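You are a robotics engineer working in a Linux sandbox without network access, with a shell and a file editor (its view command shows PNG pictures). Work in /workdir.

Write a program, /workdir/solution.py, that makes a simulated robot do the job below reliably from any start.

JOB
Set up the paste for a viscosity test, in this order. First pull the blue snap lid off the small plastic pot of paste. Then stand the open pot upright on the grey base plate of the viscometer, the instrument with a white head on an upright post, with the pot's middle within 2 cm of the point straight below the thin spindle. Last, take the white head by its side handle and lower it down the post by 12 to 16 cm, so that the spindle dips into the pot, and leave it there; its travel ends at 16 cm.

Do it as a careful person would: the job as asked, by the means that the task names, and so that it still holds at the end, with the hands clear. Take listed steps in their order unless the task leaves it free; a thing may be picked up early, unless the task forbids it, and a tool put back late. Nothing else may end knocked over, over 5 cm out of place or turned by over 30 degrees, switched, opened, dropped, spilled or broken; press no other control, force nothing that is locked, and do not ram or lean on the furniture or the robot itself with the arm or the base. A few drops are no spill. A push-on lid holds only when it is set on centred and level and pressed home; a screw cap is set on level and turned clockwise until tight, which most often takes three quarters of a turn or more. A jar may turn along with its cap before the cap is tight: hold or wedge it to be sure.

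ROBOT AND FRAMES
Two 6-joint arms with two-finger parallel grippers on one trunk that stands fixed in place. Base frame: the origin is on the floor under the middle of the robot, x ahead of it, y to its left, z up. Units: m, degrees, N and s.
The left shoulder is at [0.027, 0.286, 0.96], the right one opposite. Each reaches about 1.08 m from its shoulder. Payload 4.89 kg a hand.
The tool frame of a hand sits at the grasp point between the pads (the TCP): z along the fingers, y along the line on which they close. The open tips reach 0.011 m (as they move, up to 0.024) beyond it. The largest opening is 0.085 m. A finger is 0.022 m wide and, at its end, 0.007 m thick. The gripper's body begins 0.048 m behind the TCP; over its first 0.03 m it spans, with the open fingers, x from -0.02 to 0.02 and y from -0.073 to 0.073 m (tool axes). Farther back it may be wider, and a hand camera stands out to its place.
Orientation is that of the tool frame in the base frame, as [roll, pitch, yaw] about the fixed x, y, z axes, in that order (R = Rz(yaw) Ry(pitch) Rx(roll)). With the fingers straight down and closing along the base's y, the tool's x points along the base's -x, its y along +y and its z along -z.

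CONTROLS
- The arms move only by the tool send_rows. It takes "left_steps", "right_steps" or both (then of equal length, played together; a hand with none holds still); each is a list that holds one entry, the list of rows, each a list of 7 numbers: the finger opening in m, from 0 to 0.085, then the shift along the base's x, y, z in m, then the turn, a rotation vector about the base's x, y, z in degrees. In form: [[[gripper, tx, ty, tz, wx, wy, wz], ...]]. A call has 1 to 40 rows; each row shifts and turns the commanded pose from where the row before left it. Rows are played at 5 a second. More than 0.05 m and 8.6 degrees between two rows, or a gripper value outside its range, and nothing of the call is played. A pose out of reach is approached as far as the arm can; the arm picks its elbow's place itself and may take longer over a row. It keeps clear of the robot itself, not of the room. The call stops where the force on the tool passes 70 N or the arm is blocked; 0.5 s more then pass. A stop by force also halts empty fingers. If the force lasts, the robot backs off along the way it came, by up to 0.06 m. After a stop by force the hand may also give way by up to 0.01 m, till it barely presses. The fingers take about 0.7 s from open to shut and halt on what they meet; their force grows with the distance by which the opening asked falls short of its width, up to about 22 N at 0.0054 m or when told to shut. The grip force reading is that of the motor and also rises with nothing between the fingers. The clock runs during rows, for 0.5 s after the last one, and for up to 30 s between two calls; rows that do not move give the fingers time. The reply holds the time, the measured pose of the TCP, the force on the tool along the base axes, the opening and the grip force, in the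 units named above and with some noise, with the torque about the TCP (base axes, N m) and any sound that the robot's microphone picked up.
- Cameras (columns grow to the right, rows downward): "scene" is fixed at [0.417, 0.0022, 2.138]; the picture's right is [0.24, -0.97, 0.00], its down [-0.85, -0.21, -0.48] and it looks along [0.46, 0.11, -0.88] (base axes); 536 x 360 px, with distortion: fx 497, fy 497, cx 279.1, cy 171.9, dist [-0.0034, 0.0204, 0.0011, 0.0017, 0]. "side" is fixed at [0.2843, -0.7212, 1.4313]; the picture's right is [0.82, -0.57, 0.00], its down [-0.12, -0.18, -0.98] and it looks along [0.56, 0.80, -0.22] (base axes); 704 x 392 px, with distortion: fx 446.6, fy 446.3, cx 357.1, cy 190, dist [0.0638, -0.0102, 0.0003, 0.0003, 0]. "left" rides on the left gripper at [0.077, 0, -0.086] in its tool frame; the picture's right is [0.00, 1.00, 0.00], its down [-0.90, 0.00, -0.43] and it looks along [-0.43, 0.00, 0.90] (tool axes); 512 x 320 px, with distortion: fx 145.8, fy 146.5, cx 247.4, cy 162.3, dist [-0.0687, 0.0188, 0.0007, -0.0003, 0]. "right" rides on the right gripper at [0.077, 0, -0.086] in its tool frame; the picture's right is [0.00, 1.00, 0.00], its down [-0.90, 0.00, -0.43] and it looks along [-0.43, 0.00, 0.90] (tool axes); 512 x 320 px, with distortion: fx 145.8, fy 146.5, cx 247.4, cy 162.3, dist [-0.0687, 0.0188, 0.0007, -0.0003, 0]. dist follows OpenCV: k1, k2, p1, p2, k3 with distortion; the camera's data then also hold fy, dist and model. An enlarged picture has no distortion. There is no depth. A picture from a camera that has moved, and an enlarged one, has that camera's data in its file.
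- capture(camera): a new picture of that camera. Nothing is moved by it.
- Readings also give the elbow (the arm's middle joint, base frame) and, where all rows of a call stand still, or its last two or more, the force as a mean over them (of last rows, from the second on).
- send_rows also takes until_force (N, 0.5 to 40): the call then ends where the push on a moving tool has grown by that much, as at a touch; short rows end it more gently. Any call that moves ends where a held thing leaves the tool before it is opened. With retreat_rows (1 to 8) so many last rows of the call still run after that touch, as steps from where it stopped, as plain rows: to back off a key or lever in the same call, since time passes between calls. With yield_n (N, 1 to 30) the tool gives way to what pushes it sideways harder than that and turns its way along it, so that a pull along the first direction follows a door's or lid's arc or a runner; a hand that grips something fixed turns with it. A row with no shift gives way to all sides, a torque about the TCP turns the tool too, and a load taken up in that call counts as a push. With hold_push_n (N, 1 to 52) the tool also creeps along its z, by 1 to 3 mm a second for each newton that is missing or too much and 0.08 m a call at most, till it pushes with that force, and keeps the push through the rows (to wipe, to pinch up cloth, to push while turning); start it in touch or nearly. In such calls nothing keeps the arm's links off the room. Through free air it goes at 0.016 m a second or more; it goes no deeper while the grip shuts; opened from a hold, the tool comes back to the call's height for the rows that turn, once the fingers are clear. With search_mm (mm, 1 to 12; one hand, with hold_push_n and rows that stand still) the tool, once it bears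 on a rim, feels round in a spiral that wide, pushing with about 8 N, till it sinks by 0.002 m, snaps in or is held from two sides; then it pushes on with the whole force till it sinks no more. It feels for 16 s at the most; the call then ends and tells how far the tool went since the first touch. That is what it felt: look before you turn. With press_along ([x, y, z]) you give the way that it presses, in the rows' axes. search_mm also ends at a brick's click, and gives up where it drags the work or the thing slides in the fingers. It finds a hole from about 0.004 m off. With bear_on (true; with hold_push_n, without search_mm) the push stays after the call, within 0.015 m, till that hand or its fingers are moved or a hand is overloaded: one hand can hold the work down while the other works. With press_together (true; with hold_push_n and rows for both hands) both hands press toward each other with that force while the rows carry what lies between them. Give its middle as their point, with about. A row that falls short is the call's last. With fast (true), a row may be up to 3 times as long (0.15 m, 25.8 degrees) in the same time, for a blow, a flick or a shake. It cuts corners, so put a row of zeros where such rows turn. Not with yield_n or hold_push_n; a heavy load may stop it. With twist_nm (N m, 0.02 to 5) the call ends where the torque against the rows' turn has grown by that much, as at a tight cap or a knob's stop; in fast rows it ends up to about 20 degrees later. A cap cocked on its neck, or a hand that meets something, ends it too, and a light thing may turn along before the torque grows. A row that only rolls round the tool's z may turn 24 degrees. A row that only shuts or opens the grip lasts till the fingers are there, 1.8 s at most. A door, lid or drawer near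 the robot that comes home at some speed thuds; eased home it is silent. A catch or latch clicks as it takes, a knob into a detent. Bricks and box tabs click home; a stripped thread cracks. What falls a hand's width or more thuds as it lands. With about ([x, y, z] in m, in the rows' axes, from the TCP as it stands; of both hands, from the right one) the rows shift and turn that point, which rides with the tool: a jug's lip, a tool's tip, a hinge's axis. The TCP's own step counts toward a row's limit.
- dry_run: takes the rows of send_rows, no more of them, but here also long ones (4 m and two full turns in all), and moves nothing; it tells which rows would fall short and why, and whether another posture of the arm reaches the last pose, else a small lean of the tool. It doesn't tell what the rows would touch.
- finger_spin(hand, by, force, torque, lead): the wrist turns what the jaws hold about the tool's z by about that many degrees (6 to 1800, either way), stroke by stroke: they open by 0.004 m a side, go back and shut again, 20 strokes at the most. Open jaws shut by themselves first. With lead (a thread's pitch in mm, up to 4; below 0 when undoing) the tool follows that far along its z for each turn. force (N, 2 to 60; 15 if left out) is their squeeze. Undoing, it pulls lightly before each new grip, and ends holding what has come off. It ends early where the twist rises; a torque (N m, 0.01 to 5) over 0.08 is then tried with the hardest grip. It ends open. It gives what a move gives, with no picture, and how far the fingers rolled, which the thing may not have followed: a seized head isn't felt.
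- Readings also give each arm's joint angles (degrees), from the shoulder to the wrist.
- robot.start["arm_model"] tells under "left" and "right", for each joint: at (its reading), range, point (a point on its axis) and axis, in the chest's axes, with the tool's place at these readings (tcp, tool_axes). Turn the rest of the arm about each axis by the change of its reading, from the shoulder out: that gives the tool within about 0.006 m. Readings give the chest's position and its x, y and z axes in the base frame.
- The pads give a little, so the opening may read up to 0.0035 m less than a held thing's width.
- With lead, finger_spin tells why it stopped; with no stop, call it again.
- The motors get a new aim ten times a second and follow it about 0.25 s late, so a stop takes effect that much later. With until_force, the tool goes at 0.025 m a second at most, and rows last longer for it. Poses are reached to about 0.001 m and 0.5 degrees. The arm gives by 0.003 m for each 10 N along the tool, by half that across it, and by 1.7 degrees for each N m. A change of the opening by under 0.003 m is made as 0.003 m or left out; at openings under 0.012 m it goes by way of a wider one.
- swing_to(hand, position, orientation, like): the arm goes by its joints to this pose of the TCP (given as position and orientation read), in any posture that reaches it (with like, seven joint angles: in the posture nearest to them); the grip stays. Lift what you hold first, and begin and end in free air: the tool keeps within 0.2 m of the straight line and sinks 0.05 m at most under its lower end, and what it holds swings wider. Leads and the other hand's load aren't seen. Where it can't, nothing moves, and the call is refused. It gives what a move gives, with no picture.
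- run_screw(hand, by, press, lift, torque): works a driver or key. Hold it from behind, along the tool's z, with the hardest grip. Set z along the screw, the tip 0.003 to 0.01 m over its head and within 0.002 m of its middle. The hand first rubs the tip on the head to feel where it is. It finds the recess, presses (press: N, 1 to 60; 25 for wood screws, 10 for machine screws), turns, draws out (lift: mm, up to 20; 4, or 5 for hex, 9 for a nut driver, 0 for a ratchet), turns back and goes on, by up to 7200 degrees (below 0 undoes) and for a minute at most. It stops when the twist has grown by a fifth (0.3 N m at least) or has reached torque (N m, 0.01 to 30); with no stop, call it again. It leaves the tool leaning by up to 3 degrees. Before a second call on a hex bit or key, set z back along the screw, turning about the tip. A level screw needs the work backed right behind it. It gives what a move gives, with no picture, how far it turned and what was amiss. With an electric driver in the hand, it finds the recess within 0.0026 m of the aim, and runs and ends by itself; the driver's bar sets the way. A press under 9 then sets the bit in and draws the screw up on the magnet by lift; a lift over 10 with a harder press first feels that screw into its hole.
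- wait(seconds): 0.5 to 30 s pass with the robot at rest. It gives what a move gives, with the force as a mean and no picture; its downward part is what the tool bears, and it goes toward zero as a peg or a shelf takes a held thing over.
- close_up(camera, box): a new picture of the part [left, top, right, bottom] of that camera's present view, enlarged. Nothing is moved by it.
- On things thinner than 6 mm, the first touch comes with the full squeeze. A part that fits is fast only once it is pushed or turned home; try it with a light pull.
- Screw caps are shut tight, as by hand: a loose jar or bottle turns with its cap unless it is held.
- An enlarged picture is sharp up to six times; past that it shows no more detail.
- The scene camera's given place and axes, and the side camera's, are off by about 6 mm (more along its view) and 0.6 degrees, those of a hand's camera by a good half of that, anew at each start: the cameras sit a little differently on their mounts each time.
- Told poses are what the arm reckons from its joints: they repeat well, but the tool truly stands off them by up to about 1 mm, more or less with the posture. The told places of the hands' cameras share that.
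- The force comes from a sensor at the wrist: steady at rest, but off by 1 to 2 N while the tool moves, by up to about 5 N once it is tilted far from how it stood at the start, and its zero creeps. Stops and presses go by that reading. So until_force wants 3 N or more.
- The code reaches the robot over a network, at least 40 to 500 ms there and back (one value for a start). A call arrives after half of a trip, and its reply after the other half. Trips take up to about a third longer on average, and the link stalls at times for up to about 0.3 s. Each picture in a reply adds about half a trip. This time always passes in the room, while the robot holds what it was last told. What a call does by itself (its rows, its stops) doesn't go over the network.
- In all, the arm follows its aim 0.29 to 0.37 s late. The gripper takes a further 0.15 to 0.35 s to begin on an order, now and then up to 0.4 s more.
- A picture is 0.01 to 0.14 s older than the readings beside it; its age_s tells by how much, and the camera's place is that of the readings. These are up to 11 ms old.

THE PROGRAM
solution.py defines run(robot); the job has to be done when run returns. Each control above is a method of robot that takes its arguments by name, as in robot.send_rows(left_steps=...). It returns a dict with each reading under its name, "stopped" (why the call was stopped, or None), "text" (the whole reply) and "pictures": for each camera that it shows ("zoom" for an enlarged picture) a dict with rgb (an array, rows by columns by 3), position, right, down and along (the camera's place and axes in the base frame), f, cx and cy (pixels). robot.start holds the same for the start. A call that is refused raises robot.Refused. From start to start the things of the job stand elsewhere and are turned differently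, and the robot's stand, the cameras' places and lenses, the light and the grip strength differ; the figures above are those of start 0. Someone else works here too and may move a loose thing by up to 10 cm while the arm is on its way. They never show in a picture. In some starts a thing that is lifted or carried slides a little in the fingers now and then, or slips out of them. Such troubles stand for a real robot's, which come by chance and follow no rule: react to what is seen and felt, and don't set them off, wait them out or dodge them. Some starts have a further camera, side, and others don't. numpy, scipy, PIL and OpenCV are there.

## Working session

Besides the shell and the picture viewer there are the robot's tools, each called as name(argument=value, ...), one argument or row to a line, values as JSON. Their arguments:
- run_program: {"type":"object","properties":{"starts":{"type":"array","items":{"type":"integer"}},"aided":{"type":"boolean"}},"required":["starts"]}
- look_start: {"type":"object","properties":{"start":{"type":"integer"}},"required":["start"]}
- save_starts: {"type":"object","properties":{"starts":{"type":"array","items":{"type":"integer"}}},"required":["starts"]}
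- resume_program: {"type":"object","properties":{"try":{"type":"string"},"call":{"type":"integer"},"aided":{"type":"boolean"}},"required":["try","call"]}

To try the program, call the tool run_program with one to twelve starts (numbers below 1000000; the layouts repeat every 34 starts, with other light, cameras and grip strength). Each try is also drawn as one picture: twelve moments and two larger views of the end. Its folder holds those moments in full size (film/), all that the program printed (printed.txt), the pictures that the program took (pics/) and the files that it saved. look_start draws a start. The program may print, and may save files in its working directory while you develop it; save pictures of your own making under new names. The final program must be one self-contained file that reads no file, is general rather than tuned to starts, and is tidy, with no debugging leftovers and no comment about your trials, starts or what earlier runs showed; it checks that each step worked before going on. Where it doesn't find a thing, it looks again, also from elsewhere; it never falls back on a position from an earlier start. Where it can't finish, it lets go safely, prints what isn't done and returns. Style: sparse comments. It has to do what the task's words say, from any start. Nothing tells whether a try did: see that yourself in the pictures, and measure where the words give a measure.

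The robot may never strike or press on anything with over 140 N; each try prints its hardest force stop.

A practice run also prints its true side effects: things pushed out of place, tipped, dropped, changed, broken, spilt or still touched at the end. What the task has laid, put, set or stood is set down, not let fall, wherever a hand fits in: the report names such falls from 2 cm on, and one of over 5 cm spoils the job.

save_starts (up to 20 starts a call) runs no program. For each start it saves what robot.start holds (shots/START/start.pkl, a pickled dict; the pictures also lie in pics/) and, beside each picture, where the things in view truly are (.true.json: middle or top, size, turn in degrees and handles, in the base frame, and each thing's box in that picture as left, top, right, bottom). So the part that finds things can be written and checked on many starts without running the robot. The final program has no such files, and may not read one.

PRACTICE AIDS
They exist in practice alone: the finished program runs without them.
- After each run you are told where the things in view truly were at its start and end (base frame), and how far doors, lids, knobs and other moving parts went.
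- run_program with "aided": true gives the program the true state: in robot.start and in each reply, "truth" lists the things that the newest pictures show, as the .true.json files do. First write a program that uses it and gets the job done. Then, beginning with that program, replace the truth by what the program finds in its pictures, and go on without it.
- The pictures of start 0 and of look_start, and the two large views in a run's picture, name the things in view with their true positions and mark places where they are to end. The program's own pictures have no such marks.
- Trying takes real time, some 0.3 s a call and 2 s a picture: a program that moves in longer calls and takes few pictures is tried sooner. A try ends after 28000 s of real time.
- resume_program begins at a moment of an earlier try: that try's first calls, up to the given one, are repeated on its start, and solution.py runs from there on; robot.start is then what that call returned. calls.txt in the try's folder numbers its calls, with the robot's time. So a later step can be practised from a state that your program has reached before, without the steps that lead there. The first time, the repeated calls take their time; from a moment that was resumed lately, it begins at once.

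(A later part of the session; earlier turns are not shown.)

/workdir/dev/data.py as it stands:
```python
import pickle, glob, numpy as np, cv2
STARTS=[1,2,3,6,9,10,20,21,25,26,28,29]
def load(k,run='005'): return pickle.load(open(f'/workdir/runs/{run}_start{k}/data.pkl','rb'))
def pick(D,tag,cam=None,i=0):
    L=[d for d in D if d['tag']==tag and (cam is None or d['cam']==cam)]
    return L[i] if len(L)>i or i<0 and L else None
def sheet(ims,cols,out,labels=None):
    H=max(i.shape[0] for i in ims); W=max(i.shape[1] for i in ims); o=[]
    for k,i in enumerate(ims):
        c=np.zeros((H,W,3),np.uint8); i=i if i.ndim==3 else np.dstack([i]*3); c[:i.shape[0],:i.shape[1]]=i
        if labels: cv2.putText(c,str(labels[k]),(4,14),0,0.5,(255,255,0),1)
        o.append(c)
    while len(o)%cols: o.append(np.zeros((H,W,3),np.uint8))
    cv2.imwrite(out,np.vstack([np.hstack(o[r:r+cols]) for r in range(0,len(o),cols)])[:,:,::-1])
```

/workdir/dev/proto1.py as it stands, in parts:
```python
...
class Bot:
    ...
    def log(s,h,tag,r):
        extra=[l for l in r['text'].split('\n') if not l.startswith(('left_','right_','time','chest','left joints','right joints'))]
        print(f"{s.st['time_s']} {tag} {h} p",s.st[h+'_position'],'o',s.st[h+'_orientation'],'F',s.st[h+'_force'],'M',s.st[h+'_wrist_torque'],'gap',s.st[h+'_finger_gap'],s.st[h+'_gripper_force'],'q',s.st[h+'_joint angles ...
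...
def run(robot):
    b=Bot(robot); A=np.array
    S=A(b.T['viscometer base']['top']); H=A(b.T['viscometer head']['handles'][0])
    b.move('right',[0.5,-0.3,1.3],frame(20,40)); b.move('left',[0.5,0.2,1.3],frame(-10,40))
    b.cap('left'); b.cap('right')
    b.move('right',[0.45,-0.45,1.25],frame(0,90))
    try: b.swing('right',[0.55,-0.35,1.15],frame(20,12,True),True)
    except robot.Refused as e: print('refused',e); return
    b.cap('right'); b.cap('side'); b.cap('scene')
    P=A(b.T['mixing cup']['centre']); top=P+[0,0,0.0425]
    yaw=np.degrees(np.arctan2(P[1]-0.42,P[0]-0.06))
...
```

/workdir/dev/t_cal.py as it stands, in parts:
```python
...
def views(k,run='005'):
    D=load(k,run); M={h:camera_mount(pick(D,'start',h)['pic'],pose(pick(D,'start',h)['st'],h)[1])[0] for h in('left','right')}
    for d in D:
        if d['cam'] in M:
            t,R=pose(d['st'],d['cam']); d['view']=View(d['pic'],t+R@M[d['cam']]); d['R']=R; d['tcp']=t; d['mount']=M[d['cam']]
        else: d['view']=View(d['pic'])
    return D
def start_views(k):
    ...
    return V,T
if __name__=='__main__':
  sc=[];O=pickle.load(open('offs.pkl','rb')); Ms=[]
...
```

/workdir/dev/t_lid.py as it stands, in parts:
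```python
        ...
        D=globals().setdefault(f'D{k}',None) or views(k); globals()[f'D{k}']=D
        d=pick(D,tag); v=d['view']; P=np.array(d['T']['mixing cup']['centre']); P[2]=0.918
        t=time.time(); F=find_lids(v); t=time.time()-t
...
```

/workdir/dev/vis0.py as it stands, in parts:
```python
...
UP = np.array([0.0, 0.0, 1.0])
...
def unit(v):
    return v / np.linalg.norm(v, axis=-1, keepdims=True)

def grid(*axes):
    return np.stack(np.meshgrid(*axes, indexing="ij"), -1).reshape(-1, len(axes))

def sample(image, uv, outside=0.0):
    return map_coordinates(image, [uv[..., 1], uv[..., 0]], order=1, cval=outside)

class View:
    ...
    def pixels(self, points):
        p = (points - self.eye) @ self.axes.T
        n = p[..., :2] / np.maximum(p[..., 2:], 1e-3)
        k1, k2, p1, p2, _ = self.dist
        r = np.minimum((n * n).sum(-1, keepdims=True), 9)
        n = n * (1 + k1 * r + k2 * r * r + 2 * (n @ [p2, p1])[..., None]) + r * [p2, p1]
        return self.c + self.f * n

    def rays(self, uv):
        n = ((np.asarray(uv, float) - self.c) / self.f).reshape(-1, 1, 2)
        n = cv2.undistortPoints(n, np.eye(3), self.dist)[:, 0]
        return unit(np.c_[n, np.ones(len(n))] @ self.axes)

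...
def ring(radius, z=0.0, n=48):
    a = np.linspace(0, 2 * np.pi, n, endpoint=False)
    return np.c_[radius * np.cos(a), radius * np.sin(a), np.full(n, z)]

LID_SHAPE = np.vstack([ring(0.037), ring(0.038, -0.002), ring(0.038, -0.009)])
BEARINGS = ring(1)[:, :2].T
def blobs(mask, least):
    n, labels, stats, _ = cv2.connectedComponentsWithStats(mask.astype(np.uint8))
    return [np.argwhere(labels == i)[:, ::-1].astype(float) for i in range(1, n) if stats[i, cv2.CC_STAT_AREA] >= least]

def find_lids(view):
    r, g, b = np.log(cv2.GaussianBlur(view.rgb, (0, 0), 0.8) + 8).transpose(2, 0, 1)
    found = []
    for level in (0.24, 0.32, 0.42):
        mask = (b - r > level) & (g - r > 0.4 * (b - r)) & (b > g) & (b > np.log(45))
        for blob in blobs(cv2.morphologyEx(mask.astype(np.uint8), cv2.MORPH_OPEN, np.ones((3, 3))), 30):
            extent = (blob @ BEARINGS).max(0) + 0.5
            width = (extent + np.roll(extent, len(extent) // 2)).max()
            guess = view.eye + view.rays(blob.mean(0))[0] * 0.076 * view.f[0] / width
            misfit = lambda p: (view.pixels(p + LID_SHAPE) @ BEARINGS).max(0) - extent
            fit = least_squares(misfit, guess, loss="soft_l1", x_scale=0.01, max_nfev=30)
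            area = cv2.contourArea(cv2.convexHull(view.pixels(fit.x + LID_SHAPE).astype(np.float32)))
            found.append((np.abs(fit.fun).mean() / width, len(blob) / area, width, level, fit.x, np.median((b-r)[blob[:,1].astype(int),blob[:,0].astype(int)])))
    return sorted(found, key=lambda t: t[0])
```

```bash
cd /workdir/dev && sed -i 's/ring(0.037), ring(0.038, -0.002), ring(0.038, -0.009)/ring(0.0375), ring(0.0385, -0.002), ring(0.0385, -0.009)/; s/np.ones((3, 3))), 30)/np.ones((3, 3))), 20)/' vis0.py && cat > t_lid2.py <<'E'
from t_cal import *
def rep(v,P):
    out=[];bad=[]
    for f in find_lids(v):
        d=f[4]-v.eye; s=(0.918-v.eye[2])/d[2]; X=v.eye+s*d
        e=np.linalg.norm(X-P)
        if e<0.05: out.append(f'{e*1000:.0f}mm m{f[0]*1000:.0f} f{f[1]*100:.0f} s{s:.2f} w{f[2]:.0f}')
        elif 0.7<s<1.4 and f[0]<0.05 and 0.55<X[0]<1.3 and abs(X[1])<0.9: bad.append(f'BAD{X.round(2).tolist()} m{f[0]*1000:.0f} f{f[1]*100:.0f} s{s:.2f}')
    return (out[0] if out else '-').ljust(28)+' '.join(bad[:1])
for k in range(40):
    V,T=start_views(k); P=np.array(T['mixing cup']['centre']); P[2]=0.918
    print(k,*[rep(V[c],P) for c in('scene','left','right')],rep(V['side'],P) if 'side' in V else '',sep='|')
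for k in STARTS:
    D=views(k); P=np.array(D[0]['T']['mixing cup']['centre']); P[2]=0.918
    print(k,*[rep(pick(D,t,c)['view'],P) for t in('survey','visc') for c in('left','right')],sep='|')
E
python3 t_lid2.py
```

```text
0|10mm m6 f96 s1.06 w31       |5mm m8 f93 s1.09 w16        |10mm m33 f97 s0.81 w11      |17mm m8 f97 s1.02 w25       
1|10mm m7 f95 s1.10 w19       |4mm m17 f93 s0.86 w15       |5mm m11 f94 s1.03 w18       |6mm m8 f96 s0.96 w32        
2|9mm m6 f96 s1.01 w30        |5mm m8 f93 s1.08 w15        |-                           |9mm m6 f98 s1.01 w28        
3|14mm m5 f96 s1.01 w24       |8mm m9 f92 s0.86 w11        |8mm m13 f93 s1.07 w15       |39mm m5 f95 s0.99 w26       
4|10mm m11 f94 s1.00 w24      |7mm m15 f94 s0.93 w15       |12mm m39 f87 s0.89 w15      |8mm m10 f96 s0.97 w31       
5|10mm m5 f96 s1.12 w34       |8mm m8 f94 s1.05 w15        |-                           |17mm m8 f99 s1.07 w26       
6|7mm m9 f95 s1.08 w28        |4mm m7 f95 s1.22 w19        |4mm m11 f94 s1.17 w18       |19mm m5 f96 s1.06 w30       
7|15mm m10 f95 s1.01 w25      |4mm m12 f92 s1.04 w17       |5mm m14 f93 s1.08 w17       |26mm m4 f97 s1.00 w34       
8|20mm m4 f96 s1.07 w32       |9mm m10 f93 s1.04 w15       |18mm m41 f93 s0.62 w8       |35mm m5 f96 s1.03 w28       
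9|7mm m23 f89 s0.88 w25       |5mm m7 f92 s1.11 w15        |9mm m13 f91 s0.91 w12       |6mm m5 f95 s0.99 w29        
10|4mm m6 f95 s0.99 w23        |8mm m49 f95 s0.91 w15       |4mm m9 f93 s0.98 w18        |32mm m10 f95 s0.93 w17      
11|8mm m5 f96 s1.06 w30        |5mm m14 f93 s0.87 w15       |11mm m25 f87 s1.04 w20      |6mm m10 f96 s0.91 w27       
12|10mm m8 f95 s0.93 w25       |7mm m13 f93 s1.09 w16       |18mm m47 f88 s0.62 w10      |7mm m5 f96 s1.01 w27        
13|16mm m5 f97 s1.09 w33       |7mm m8 f92 s1.02 w14        |-                           |19mm m6 f97 s0.97 w23       
14|5mm m4 f96 s1.08 w32        |6mm m7 f95 s1.20 w18        |-                           |11mm m6 f97 s1.08 w26       
15|5mm m9 f94 s1.04 w26        |4mm m13 f93 s1.06 w18       |8mm m13 f92 s1.04 w17       |7mm m8 f96 s0.99 w34        
16|5mm m14 f95 s0.92 w23       |8mm m10 f93 s0.77 w13       |13mm m16 f91 s0.83 w15      |7mm m9 f97 s0.91 w26        
17|11mm m8 f96 s1.07 w29       |6mm m8 f94 s1.10 w17        |24mm m51 f85 s0.53 w8       |10mm m5 f94 s1.00 w31       
18|6mm m5 f96 s0.97 w29        |6mm m9 f93 s1.02 w16        |8mm m14 f96 s0.93 w15       |9mm m4 f96 s1.04 w29        
19|12mm m6 f96 s1.02 w27       |9mm m11 f94 s1.14 w17       |18mm m62 f85 s0.85 w13      |14mm m4 f95 s1.05 w29       
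20|17mm m13 f95 s1.07 w31      |-                           |6mm m9 f92 s0.90 w14        |5mm m5 f94 s0.90 w22        
21|20mm m7 f96 s0.93 w29       |10mm m22 f89 s1.06 w18      |4mm m20 f91 s0.92 w17       |14mm m6 f95 s1.00 w26       
22|19mm m9 f95 s0.90 w27       |9mm m8 f94 s1.12 w18        |11mm m16 f92 s1.11 w18      |16mm m7 f93 s0.94 w21       
23|19mm m4 f97 s1.12 w35       |3mm m5 f93 s1.10 w16        |-                           |7mm m6 f97 s1.08 w28        
24|17mm m8 f95 s0.85 w21       |6mm m23 f93 s0.82 w14       |5mm m13 f93 s1.05 w17       |15mm m6 f96 s0.98 w35       
25|24mm m4 f96 s1.03 w29       |4mm m5 f94 s1.20 w15        |-                           |19mm m7 f97 s1.09 w24       
26|10mm m5 f96 s1.02 w30       |19mm m54 f95 s0.72 w10      |6mm m7 f94 s1.07 w16        |20mm m6 f90 s0.95 w24       
27|13mm m6 f95 s1.10 w20       |9mm m12 f93 s1.18 w16       |20mm m51 f98 s0.54 w7       |15mm m6 f97 s0.96 w24       
28|7mm m7 f95 s1.03 w33        |-                           |4mm m13 f93 s1.16 w18       |16mm m3 f94 s1.00 w34       
29|8mm m4 f96 s1.05 w29        |5mm m8 f93 s1.04 w16        |24mm m65 f93 s0.62 w10      |26mm m8 f100 s1.09 w28      
30|11mm m6 f96 s1.07 w32       |6mm m11 f94 s1.08 w16       |-                           |11mm m5 f96 s1.02 w27       
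31|16mm m4 f96 s1.06 w33       |3mm m8 f94 s1.15 w17        |19mm m60 f94 s0.77 w11      |23mm m8 f101 s1.08 w27      
32|12mm m5 f95 s1.02 w28       |9mm m24 f91 s1.01 w18       |7mm m16 f94 s0.86 w15       |5mm m8 f94 s0.93 w33        
33|5mm m10 f94 s0.92 w18       |2mm m8 f94 s1.19 w17        |-                           |6mm m4 f95 s1.04 w31        
34|6mm m4 f96 s1.04 w30        |9mm m10 f93 s1.11 w16       |-                           |10mm m8 f99 s1.04 w25       
35|11mm m7 f95 s1.11 w20       |5mm m21 f92 s0.98 w17       |6mm m12 f93 s0.93 w16       |8mm m19 f99 s0.93 w20       
36|1mm m6 f96 s1.08 w29        |10mm m7 f94 s1.12 w16       |-                           |10mm m7 f95 s1.02 w26       
37|20mm m6 f96 s1.09 w28       |2mm m6 f95 s1.11 w15        |7mm m10 f94 s1.16 w16       |19mm m5 f96 s1.05 w29       
38|11mm m11 f95 s1.03 w28      |7mm m17 f93 s0.98 w16       |1mm m38 f93 s1.04 w17       |13mm m6 f89 s0.91 w25       
39|15mm m4 f96 s1.07 w32       |3mm m8 f94 s1.16 w17        |-                           |16mm m6 f97 s1.05 w26       
1|7mm m64 f84 s0.82 w35       |7mm m8 f91 s0.87 w35        |-                           |4mm m4 f97 s0.97 w44        
2|3mm m6 f96 s1.03 w23        |10mm m12 f93 s0.87 w17      |4mm m3 f97 s1.01 w62        |9mm m10 f92 s0.90 w18       
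3|4mm m7 f93 s0.99 w17        |8mm m12 f93 s1.00 w16       |4mm m5 f95 s1.01 w37        |6mm m9 f91 s0.97 w17        
6|5mm m8 f94 s1.00 w25        |2mm m10 f95 s1.11 w27       |2mm m6 f97 s1.09 w39        |1mm m8 f96 s1.07 w36        
9|3mm m7 f94 s0.80 w13        |7mm m11 f94 s0.95 w15       |3mm m6 f96 s1.05 w29        |5mm m6 f94 s0.98 w18        
10|-                           |1mm m7 f90 s0.88 w32        |-                           |6mm m7 f101 s1.05 w26       
20|4mm m3 f94 s1.03 w39        |13mm m10 f98 s0.90 w17      |-                           |12mm m11 f93 s0.72 w12      
21|-                           |2mm m5 f94 s0.84 w36        |-                           |3mm m6 f93 s0.93 w31        
25|5mm m8 f97 s1.13 w20        |7mm m17 f102 s1.13 w16      |5mm m3 f97 s0.98 w55        |4mm m18 f98 s0.87 w12       
26|2mm m6 f95 s1.06 w34        |13mm m8 f90 s0.95 w19       |-                           |14mm m9 f91 s0.93 w17       
28|5mm m9 f92 s0.90 w23        |2mm m11 f95 s1.09 w29       |6mm m8 f96 s1.00 w30        |2mm m13 f94 s0.99 w46       
29|6mm m4 f95 s1.07 w26        |2mm m7 f93 s1.05 w24        |-                           |3mm m8 f96 s1.04 w24        
```

```bash
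cd /workdir/dev && cat >> vis0.py <<'E'

def spots(strength, level):
    found = []
    for blob in blobs(strength > level, 2):
        u, v = blob.astype(int).T
        weight = np.clip(strength[v, u] / strength[v, u].max() - 0.4, 0, 0.2)
        found.append((weight @ blob / weight.sum(), np.sqrt(np.count_nonzero(weight))))
    return found

def button_pairs(view):
    r, g, b = np.log(cv2.GaussianBlur(view.rgb, (0, 0), 0.6) + 8).transpose(2, 0, 1)
    pairs = []
    for red, size in spots(r - np.maximum(g, b), 0.2):
        for green, other in spots(g - np.maximum(r, (r + b) / 2), 0.11):
            between = sample(g, np.array([(red + green) / 2, red, green]))
            if 0.4 < other / size < 2 and 1.3 < np.linalg.norm(red - green) / size < 5 and between[0] > between[1:].max() + 0.1:
                pairs.append(view.rays([red, green]))
    return pairs

def meet(views, rays):
    across = np.eye(3) - rays[:, :, None] * rays[:, None, :]
    eyes = np.array([v.eye for v in views])[:, :, None]
    point = np.linalg.solve(across.sum(0), (across @ eyes).sum(0))
    return point[:, 0], np.linalg.norm(across @ (point - eyes), axis=1).max()

def find_buttons(a, b):
    found = []
    for one in button_pairs(a):
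        for two in button_pairs(b):
            (red, m1), (green, m2) = (meet((a, b), np.array(rays)) for rays in zip(one, two))
            found.append((max(m1, m2), red, green))
    return sorted(found, key=lambda t: t[0])
E
cat > t_btn.py <<'E'
from t_cal import *
def rep(a,b,S):
    out='-';bad=''
    for m,r,g in find_buttons(a,b)[::-1]:
        c=(r+g)/2-S; 
        if np.linalg.norm(c-[-0.085,0,0.425])<0.05: out=f'm{m*1000:.1f} {(c*1000)} {((r-g)*1000)}'
        elif m<0.02 and abs(np.linalg.norm(r-g)-0.044)<0.015: bad=f' BAD{((r+g)/2).round(2).tolist()} d{np.linalg.norm(r-g)*1000:.0f}'
    return (out+bad).ljust(50)
def seen(v,S):
    P=button_pairs(v); t=unit(S+[-0.085,0,0.425]-v.eye)
    return f"{int(any(np.linalg.norm(p.mean(0)-t)<0.03 for p in P))}/{len(P)}"
if __name__=='__main__':
  o=[]
  for k in range(40):
    V,T=start_views(k); S=np.array(T['viscometer base']['top']); o.append(seen(V['scene'],S)+':'+seen(V['side'],S))
  print(o)
  for k in STARTS:
    D=views(k); S=np.array(D[0]['T']['viscometer base']['top'])
    print(k,*[rep(pick(D,t,'left')['view'],pick(D,t,'right')['view'],S) for t in('survey','buttons')],*[seen(pick(D,t,c)['view'],S) for t in('survey','visc','buttons') for c in('left','right')],sep='|')
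E
python3 t_btn.py
```

```text
['1/1:1/5', '1/2:1/6', '1/1:1/5', '1/2:1/5', '1/2:1/5', '1/1:1/5', '1/2:1/2', '1/3:1/5', '1/1:1/3', '1/2:1/5', '1/1:1/6', '1/2:1/5', '1/1:1/5', '1/1:1/1', '1/1:1/1', '1/1:1/5', '1/2:1/8', '1/1:1/6', '1/2:1/5', '1/1:1/5', '1/3:1/5', '1/2:1/4', '1/2:1/8', '1/2:1/1', '1/2:1/6', '1/1:1/5', '1/1:1/5', '1/2:1/5', '1/1:1/5', '1/2:1/5', '1/2:1/5', '1/1:1/5', '1/1:1/5', '1/2:1/4', '1/5:1/4', '1/1:1/6', '1/2:1/5', '1/2:1/5', '1/2:1/4', '1/1:1/5']
1|m0.2 [-80.9  -2.4 422.1] [-0.9 43.6  0.4] BAD[0.47, 0.01, 1.21] d30|m0.5 [-81.3  -0.5 424.5] [-0.  44.1  0.4]         |1/3|1/6|1/1|1/1|1/1|1/1
2|m0.2 [-78.9  -4.4 421.1] [ 1.7 43.6  0.6] BAD[0.46, -0.0, 1.21] d29|m1.0 [-80.8  -1.8 423.8] [-0.2 43.8  0.5]         |1/3|1/4|1/1|1/2|1/1|1/1
3|- BAD[0.46, -0.02, 1.21] d33                      |m0.7 [-82.8  -1.8 424.3] [ 0.2 43.8  0.3]         |1/2|0/4|1/1|1/1|1/1|1/1
6|-                                                 |m0.4 [-82.3   1.7 423. ] [-0.7 43.8  0.3]         |1/3|0/5|1/1|1/1|1/1|1/1
9|m0.1 [-80.6  -3.8 423.1] [ 0.4 43.8  0.7]         |m0.3 [-81.8  -1.4 424.9] [-0.2 43.7  0.5]         |1/1|1/6|1/1|1/1|1/1|1/1
10|m0.2 [-85.2  -1.3 425.8] [ 1.6 44.3  0.2] BAD[0.46, 0.0, 1.21] d31|m0.1 [-82.9  -0.3 425.7] [-0.4 43.7  0.3]         |1/3|1/6|1/1|1/1|1/1|1/1
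20|m1.3 [-80.5  -0.6 419.9] [ 0.4 44.7  0.5] BAD[0.46, 0.01, 1.2] d31|m1.0 [-82.5   0.5 423.3] [-0.6 43.6  0.6]         |1/4|1/6|1/1|1/1|1/1|1/1
21|m3.4 [-80.   -0.7 422. ] [ 1. 44.  0.]            |m2.6 [-80.8   0.8 423.7] [-0.3 44.1  0.5]         |1/1|1/7|1/1|1/1|1/1|1/1
25|m0.6 [-80.5  -2.2 423.4] [ 0.3 44.2 -0.1]         |m0.5 [-80.5  -0.  425.5] [-0.2 44.   0.3]         |1/5|1/6|1/1|1/1|1/1|1/1
26|m1.3 [-80.   -3.  422.9] [-0.6 44.3 -0.1]         |m0.6 [-82.   -1.  424.9] [ 0.1 43.9  0.2]         |1/1|1/7|1/1|1/1|1/1|1/1
28|-                                                 |m0.6 [-82.7  -0.1 425.1] [-0.4 43.7  0.3]         |0/0|1/6|1/1|1/1|1/1|1/1
29|m0.4 [-85.5  -3.1 424.2] [ 0.5 42.4 -0.3]         |m0.2 [-83.1  -1.3 425.9] [-0.4 43.6  0.3]         |1/3|1/6|1/1|1/1|1/1|1/1
```

```bash
cd /workdir/dev && cat >> vis0.py <<'E'

POT_SHAPE = np.array([ring(0.0345, 0.085, 40), ring(0.0305, 0.001, 40)])

def fit_pot(view, foot, moves, spans, steps=None, debug=False):
    """Search the poses foot + q @ moves (shift, then turn about the pot's middle) for the best match of edges."""
    mm = view.f[0] / np.linalg.norm(foot + 0.06 * UP - view.eye) / 1000
    image = np.log(view.rgb + 10)
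    best = np.zeros(len(spans))
    for step, spans in ((0.003, spans), (0.001, [0.004] * len(spans)), (0.0004, [0.0012] * len(spans))):
        sigma = max(1.0, 400 * step * mm)
        smooth = cv2.GaussianBlur(image, (0, 0), sigma)
        slopes = np.dstack([cv2.Sobel(smooth, cv2.CV_32F, *d) for d in ((1, 0), (0, 1))]) * sigma / 8
        q = best + grid(*[np.arange(-s, s + 1e-6, step) for s in spans])
        pose = q @ moves
        turns = Rotation.from_rotvec(pose[:, 3:]).as_matrix()
        points = np.einsum("nij,rpj->nrpi", turns, POT_SHAPE - 0.04 * UP) + (foot + 0.04 * UP + pose[:, :3])[:, None, None]
        uv = view.pixels(points)
        t = unit(np.roll(uv, 1, 2) - np.roll(uv, -1, 2)).reshape(len(q), -1, 2)
        uv = uv.reshape(t.shape).astype(np.float32)
        s = cv2.remap(slopes[..., :3].copy(), uv, None, cv2.INTER_LINEAR), cv2.remap(slopes[..., 3:].copy(), uv, None, cv2.INTER_LINEAR)
        across = np.linalg.norm(s[0] * t[..., 1:] - s[1] * t[..., :1], axis=2)
        along = np.linalg.norm(s[0] * t[..., :1] + s[1] * t[..., 1:], axis=2)
        edge = np.maximum(across - 2 * along, 0)
        score = (edge / (edge + 0.02)).mean(1)
        if debug and step == 0.003:
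            far = np.linalg.norm(q - q[score.argmax()], axis=1) > 0.015
            second = (score.max(), score[far].max() if far.any() else 0)
        best = q[score.argmax()]
    pose = best @ moves
    return foot + pose[:3], pose[3:], score.max(), second, uv[score.argmax()]
E
cat > t_pot.py <<'E'
from t_cal import *
import time
ims=[];lab=[]
for tag,cam in(('open_zoom','right'),('open_zoom','left'),('end_zoom','left'),('open_out','right'),('open_left','left')):
    E=[]
    for k in STARTS:
        D=globals().setdefault(f'D{k}',None) or views(k); globals()[f'D{k}']=D
        d=pick(D,tag,cam); v=d['view']; P=np.array(d['T']['mixing cup']['centre']); P[2]=0.846
        S=np.array(d['T']['viscometer base']['top'])+[0.001,0.0005,0]
        t=time.time(); f,_,sc,sec,uv=fit_pot(v,S,np.eye(6)[:2],[0.12,0.12],debug=True); t=time.time()-t
        E.append([*((f-P)[:2]*1000),sc*100,sec[0]*100,sec[1]*100,t*100])
        if k in(6,9,25):
            im=d['pic']['rgb'].copy()
            for u,w in uv: cv2.circle(im,(int(round(u)),int(round(w))),1,(255,0,0),-1)
            ims.append(im); lab.append(f'{k} {tag}')
    E=np.array(E); print(tag,cam,'\n mean',E.mean(0),'\n sd  ',E.std(0),'\n min ',E.min(0),'\n max ',E.max(0))
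sheet(ims,3,'t.png',lab)
E
python3 t_pot.py
```

```text
open_zoom right 
 mean [ 0.1  0.4 47.4 56.7 38.7 15.8] 
 sd   [1.5 1.5 6.9 5.7 2.8 1.1] 
 min  [-1.4 -1.3 35.4 40.7 32.8 14.3] 
 max  [ 4.   4.5 58.9 64.9 43.1 17.7]
open_zoom left 
 mean [-2.8  2.7 61.4 60.2 28.7 13.9] 
 sd   [2.  3.3 2.4 2.  2.  0.3] 
 min  [-7.  -2.1 57.8 56.8 25.  13.5] 
 max  [ 0.4  8.9 65.9 63.8 31.5 14.5]
end_zoom left 
 mean [-2.6  2.6 59.1 56.9 30.3 13.6] 
 sd   [1.9 3.3 2.6 2.2 0.9 0.3] 
 min  [-6.6 -1.9 55.  52.3 28.5 13.3] 
 max  [ 0.4  9.1 63.6 61.7 31.8 14.3]
open_out right 
 mean [-1.2  0.4 57.8 55.8 38.1 12.8] 
 sd   [1.1 1.1 2.3 2.8 1.4 0.2] 
 min  [-3.  -1.3 54.2 51.3 35.3 12.5] 
 max  [ 0.4  2.5 62.2 59.8 40.9 13.2]
open_left left 
 mean [-9.   3.2 49.1 48.6 42.1 13. ] 
 sd   [2.5 3.6 2.8 2.7 2.  0.2] 
 min  [-13.   -1.5  46.4  45.8  38.3  12.8] 
 max  [-4.4  9.5 54.8 54.  45.  13.5]
```

View /workdir/dev/t.png

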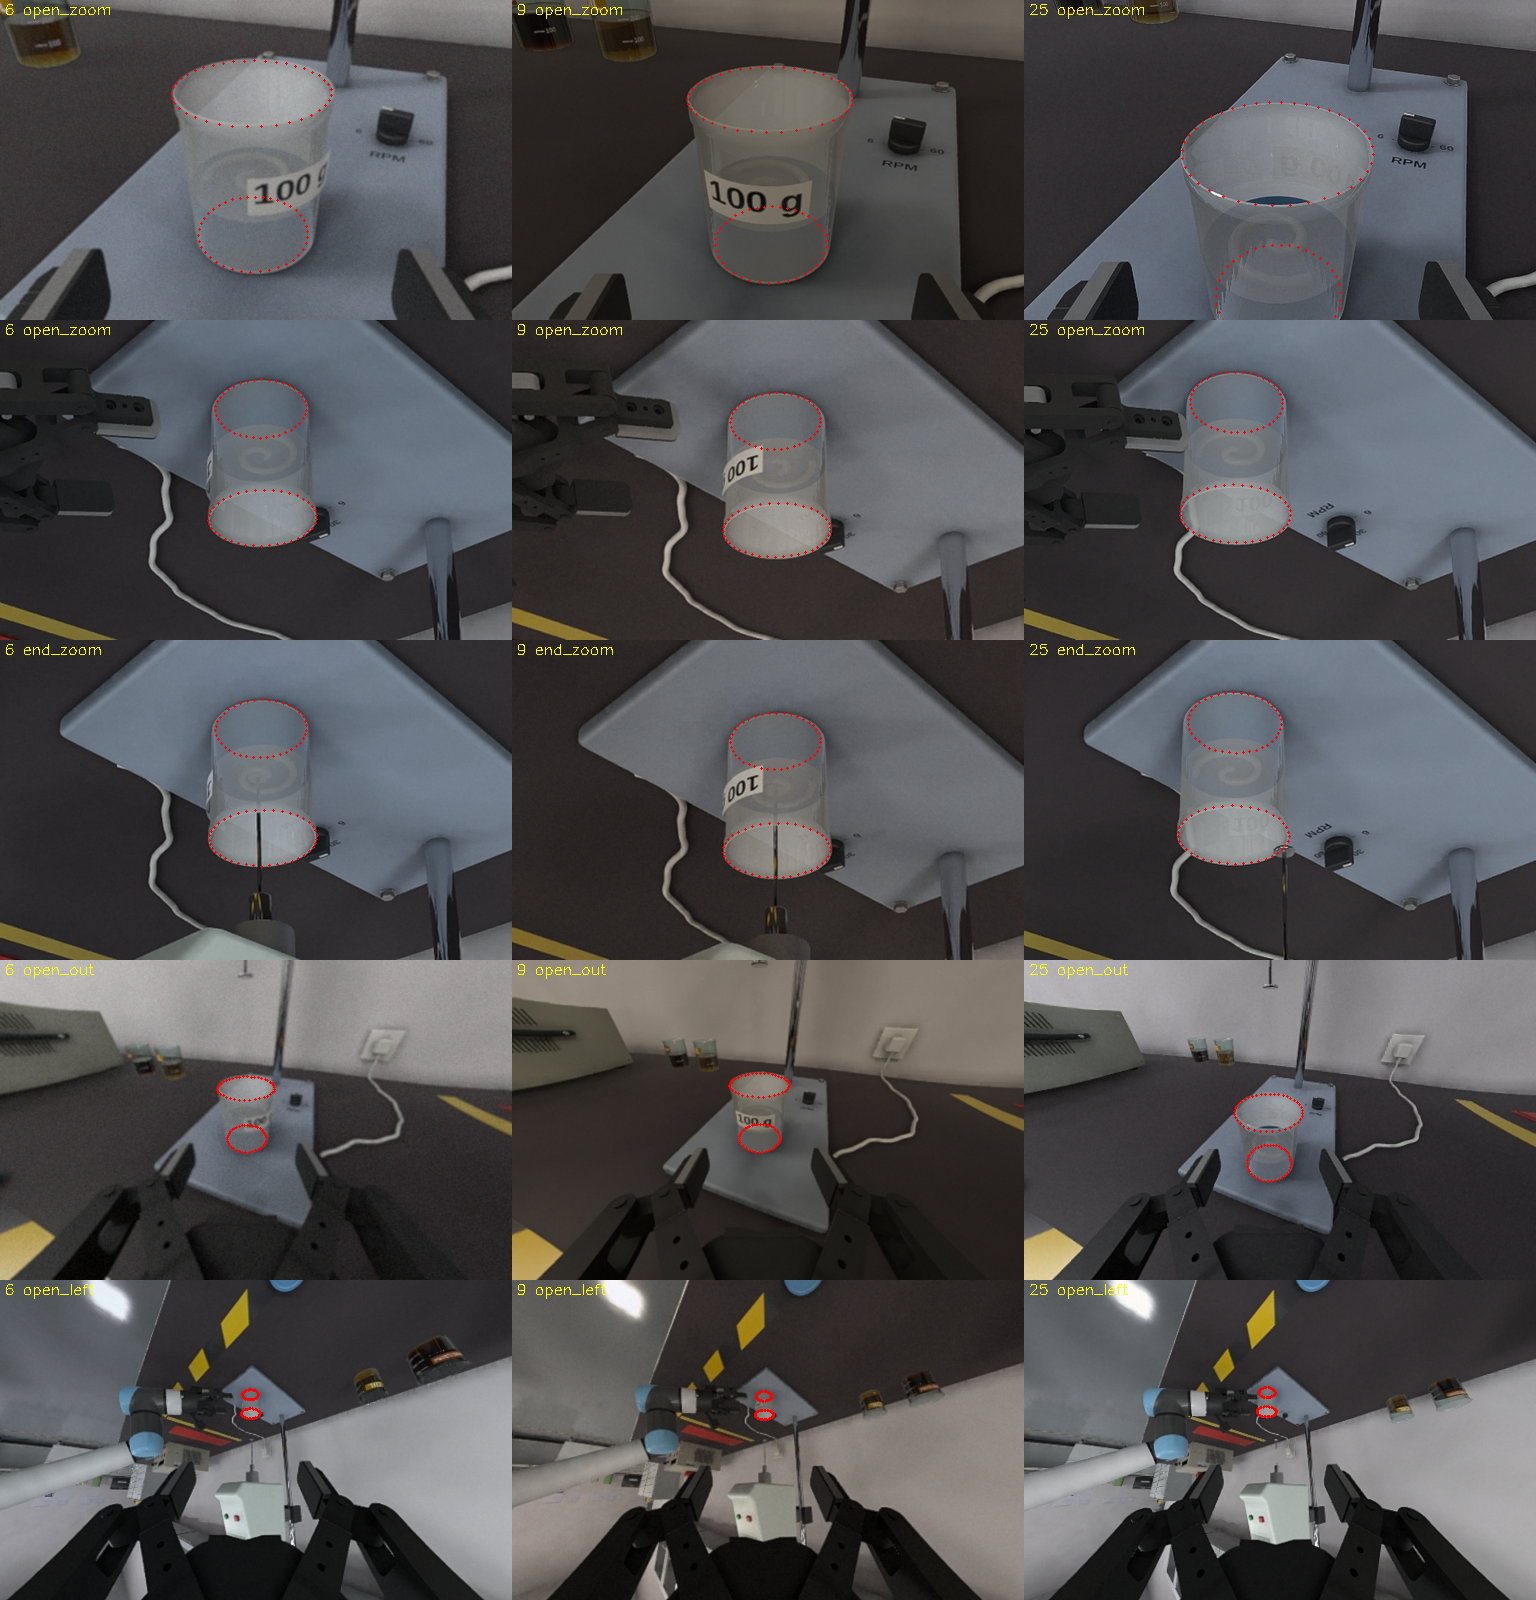

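```bash
cd /workdir/dev && python3 - <<'E'
s=open('vis0.py').read()
s=s[:s.index('POT_SHAPE')]+'''
def pot_edges(distance):
    """Rim, near half of the foot and both flanks of a pot seen from +x, as pairs of neighbouring points."""
    half = np.arccos(min(0.033 / distance, 0.9))
    lines = [np.roll(ring(0.0348, 0.0848, 48), 1, 0)[np.arange(49) % 48]]
    a = np.linspace(-half, half, 17)
    lines.append(np.c_[0.0315 * np.cos(a), 0.0315 * np.sin(a), np.full(17, 0.0005)])
    z = np.linspace(0.005, 0.075, 13)
    lines += [np.c_[np.outer(0.032 + 0.025 * z, [np.cos(a), np.sin(a)]), z] for a in (-half, half)]
    return np.concatenate([np.stack([line[:-1], line[1:]], 1) for line in lines])

def fit_pot(view, foot, moves, spans, steps=None, debug=False):
    """Search the poses foot + q @ moves (shift, then turn about the pot's middle) for the best match of edges."""
    middle = foot + 0.04 * UP
    scale = view.f[0] / np.linalg.norm(middle - view.eye)
    shape = pot_edges(np.linalg.norm((middle - view.eye)[:2])) - 0.04 * UP
    image = np.log(view.rgb + 10)
    best = np.zeros(len(spans))
    for step, spans in ((0.003, spans), (0.001, [0.004] * len(spans))):
        sigma = max(1.0, 0.4 * step * scale)
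        smooth = cv2.GaussianBlur(image, (0, 0), sigma)
        q = best + grid(*[np.arange(-s, s + 1e-6, step) for s in spans])
        centres, leans = middle + q @ moves[:, :3], q @ moves[:, 3:]
        facing = np.arctan2(*(view.eye - centres)[:, 1::-1].T)
        turns = Rotation.from_rotvec(leans) * Rotation.from_rotvec(np.outer(facing, UP))
        uv = view.pixels(np.einsum("nij,pej->npei", turns.as_matrix(), shape) + centres[:, None, None])
        at, t = uv.mean(2).astype(np.float32), unit(uv[:, :, 1] - uv[:, :, 0])
        du, dv = (cv2.remap(cv2.Sobel(smooth, cv2.CV_32F, *d), at, None, cv2.INTER_LINEAR) for d in ((1, 0), (0, 1)))
        across = np.linalg.norm(du * t[..., 1:] - dv * t[..., :1], axis=2)
        along = np.linalg.norm(du * t[..., :1] + dv * t[..., 1:], axis=2)
        edge = np.maximum(across - KA * along, 0) * sigma
        score = (edge / (edge + G0)).mean(1)
        if debug and step == 0.003:
            far = np.linalg.norm(q - q[score.argmax()], axis=1) > 0.015
            second = (score.max(), score[far].max() if far.any() else 0)
        i = score.argmax()
        best = q[i]
    return centres[i] - 0.04 * UP, leans[i], score[i], second, at[i]
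KA=3; G0=0.1
'''
open('vis0.py','w').write(s)
E
python3 t_pot.py
cat > t_hand.py <<'E'
from t_cal import *
import time
ims=[];lab=[]
for k in STARTS:
    D=views(k); o=[]
    for i in range(3):
        d=pick(D,'held_open','right',i); v=d['view']; T=d['T']['mixing cup']; P=np.array(T['centre'])-[0,0,0.043]
        R=d['R']; side=R[:,1]; fwd=np.cross(side,UP); fwd*=np.sign(fwd@R[:,2])
        moves=np.array([[*fwd,0,0,0],[*UP,0,0,0],[0,0,0,*(side*20)]])
        nominal=d['tcp']-0.0375*UP
        t=time.time(); f,l,sc,sec,uv=fit_pot(v,nominal,moves,[0.024,0.027,0.039],debug=True); t=time.time()-t
        o.append(f"{(np.array([(f-P)@fwd,(f-P)[2]])*1000)} slid {(f-nominal)[2]*1000:.0f} tilt {np.degrees(l@side):.0f}/{T['tilt']} sc {sc:.2f} {sec[0]:.2f}/{sec[1]:.2f}")
        if k in(1,6,9,25):
            im=d['pic']['rgb'].copy()
            for u,w in uv: cv2.circle(im,(int(round(u)),int(round(w))),1,(255,0,0),-1)
            ims.append(im); lab.append(f'{k} {i}')
    print(k,*[x.ljust(52) for x in o],f'{t:.2f}')
sheet(ims,3,'t.png',lab)
E
python3 t_hand.py
```

```text
open_zoom right 
 mean [ 0.9  0.4 61.6 65.8 32.8 31.6] 
 sd   [1.8 1.3 8.6 5.9 1.8 2. ] 
 min  [-1.  -1.5 49.2 56.7 28.2 29.6] 
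 max  [ 5.   2.5 75.7 74.9 35.1 37.6]
open_zoom left 
 mean [-2.2  2.2 75.5 68.6 24.9 29.1] 
 sd   [2.  3.2 2.1 3.  1.2 0.5] 
 min  [-6.  -2.5 72.  62.2 22.9 28.2] 
 max  [ 1.   8.5 78.5 72.3 26.4 29.8]
end_zoom left 
 mean [-2.1  2.  72.1 65.6 30.1 29.2] 
 sd   [1.9 3.  2.4 3.  2.3 1.5] 
 min  [-6.  -2.5 67.2 60.  26.6 27.8] 
 max  [ 1.   7.5 75.3 69.4 35.2 33.5]
open_out right 
 mean [ 0.2  1.1 65.5 63.6 33.3 28.1] 
 sd   [1.2 1.  3.4 2.7 1.6 1.5] 
 min  [-2.  -0.5 60.5 59.6 30.6 25.7] 
 max  [ 2.   2.5 72.2 69.1 35.7 30.5]
open_left left 
 mean [-6.2  1.8 53.5 52.8 39.6 27.2] 
 sd   [3.  3.8 3.5 3.4 2.5 1. ] 
 min  [-12.   -3.5  45.5  44.8  34.1  26.1] 
 max  [-1.   7.5 57.7 57.  42.6 29.9]
1 [-0.5  0.2] slid -1 tilt 0/0 sc 0.79 0.77/0.46       [0.  1.7] slid 0 tilt 0/0 sc 0.80 0.75/0.49          [-0.1  0.3] slid -1 tilt 0/0 sc 0.79 0.71/0.49       0.39
2 [-0.5  3. ] slid 2 tilt 0/0 sc 0.75 0.71/0.45        [-0.2  2.8] slid 1 tilt 1/0 sc 0.71 0.70/0.43        [0.7 1.5] slid 0 tilt 1/0 sc 0.66 0.65/0.45          0.39
3 [0.3 3. ] slid 2 tilt 1/0 sc 0.80 0.82/0.44          [0.5 2.6] slid 1 tilt 0/0 sc 0.76 0.76/0.47          [-0.5  2.3] slid 1 tilt -1/0 sc 0.72 0.70/0.47       0.39
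6 [-0.7  1.4] slid 1 tilt 0/0 sc 0.67 0.68/0.41        [2.5 1.3] slid -7 tilt 3/0 sc 0.66 0.67/0.44         [-0.7  1.2] slid -7 tilt -1/0 sc 0.65 0.63/0.52      0.35
9 [-0.1  0.7] slid 0 tilt 0/0 sc 0.82 0.79/0.47        [0.4 1. ] slid 0 tilt 0/0 sc 0.80 0.81/0.47          [-0.5  1.2] slid 0 tilt 0/1 sc 0.78 0.76/0.51        0.38
10 [0.8 0. ] slid 0 tilt 0/0 sc 0.79 0.83/0.43          [1.9 1.6] slid 1 tilt 1/0 sc 0.78 0.80/0.47          [0.5 1.1] slid 0 tilt 0/1 sc 0.73 0.74/0.47          0.38
20 [0.1 0.4] slid -1 tilt -1/0 sc 0.70 0.70/0.43        [-1.1  1.4] slid 0 tilt -1/0 sc 0.66 0.67/0.43       [1.4 0.9] slid -1 tilt -1/1 sc 0.65 0.62/0.52        0.39
21 [-1.   2.4] slid 2 tilt 0/0 sc 0.83 0.83/0.46        [-0.9  3.3] slid 2 tilt -1/0 sc 0.83 0.83/0.47       [-1.   2.5] slid 1 tilt -1/0 sc 0.77 0.72/0.54       0.39
25 [-0.1  0.6] slid 0 tilt 0/0 sc 0.81 0.86/0.44        [0.5 1.2] slid -8 tilt 1/1 sc 0.79 0.78/0.46         [ 22. -11.] slid -14 tilt -32/36 sc 0.63 0.61/0.52   0.40
26 [1.1 1.8] slid 1 tilt -1/0 sc 0.81 0.75/0.44         [1.1 2.9] slid 1 tilt 0/0 sc 0.79 0.74/0.45          [-0.5  2.6] slid 1 tilt -1/1 sc 0.75 0.69/0.53       0.39
28 [-0.4  1.7] slid 1 tilt 0/0 sc 0.78 0.77/0.45        [-0.6  2.6] slid 1 tilt 0/0 sc 0.79 0.77/0.43        [-0.3  1.3] slid 1 tilt 0/0 sc 0.73 0.71/0.45        0.39
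29 [-0.5  2.6] slid 2 tilt 0/0 sc 0.86 0.82/0.48        [-0.6  3.2] slid 2 tilt -1/0 sc 0.84 0.79/0.51       [-0.4  3.4] slid 2 tilt -1/0 sc 0.79 0.80/0.47       0.40
```

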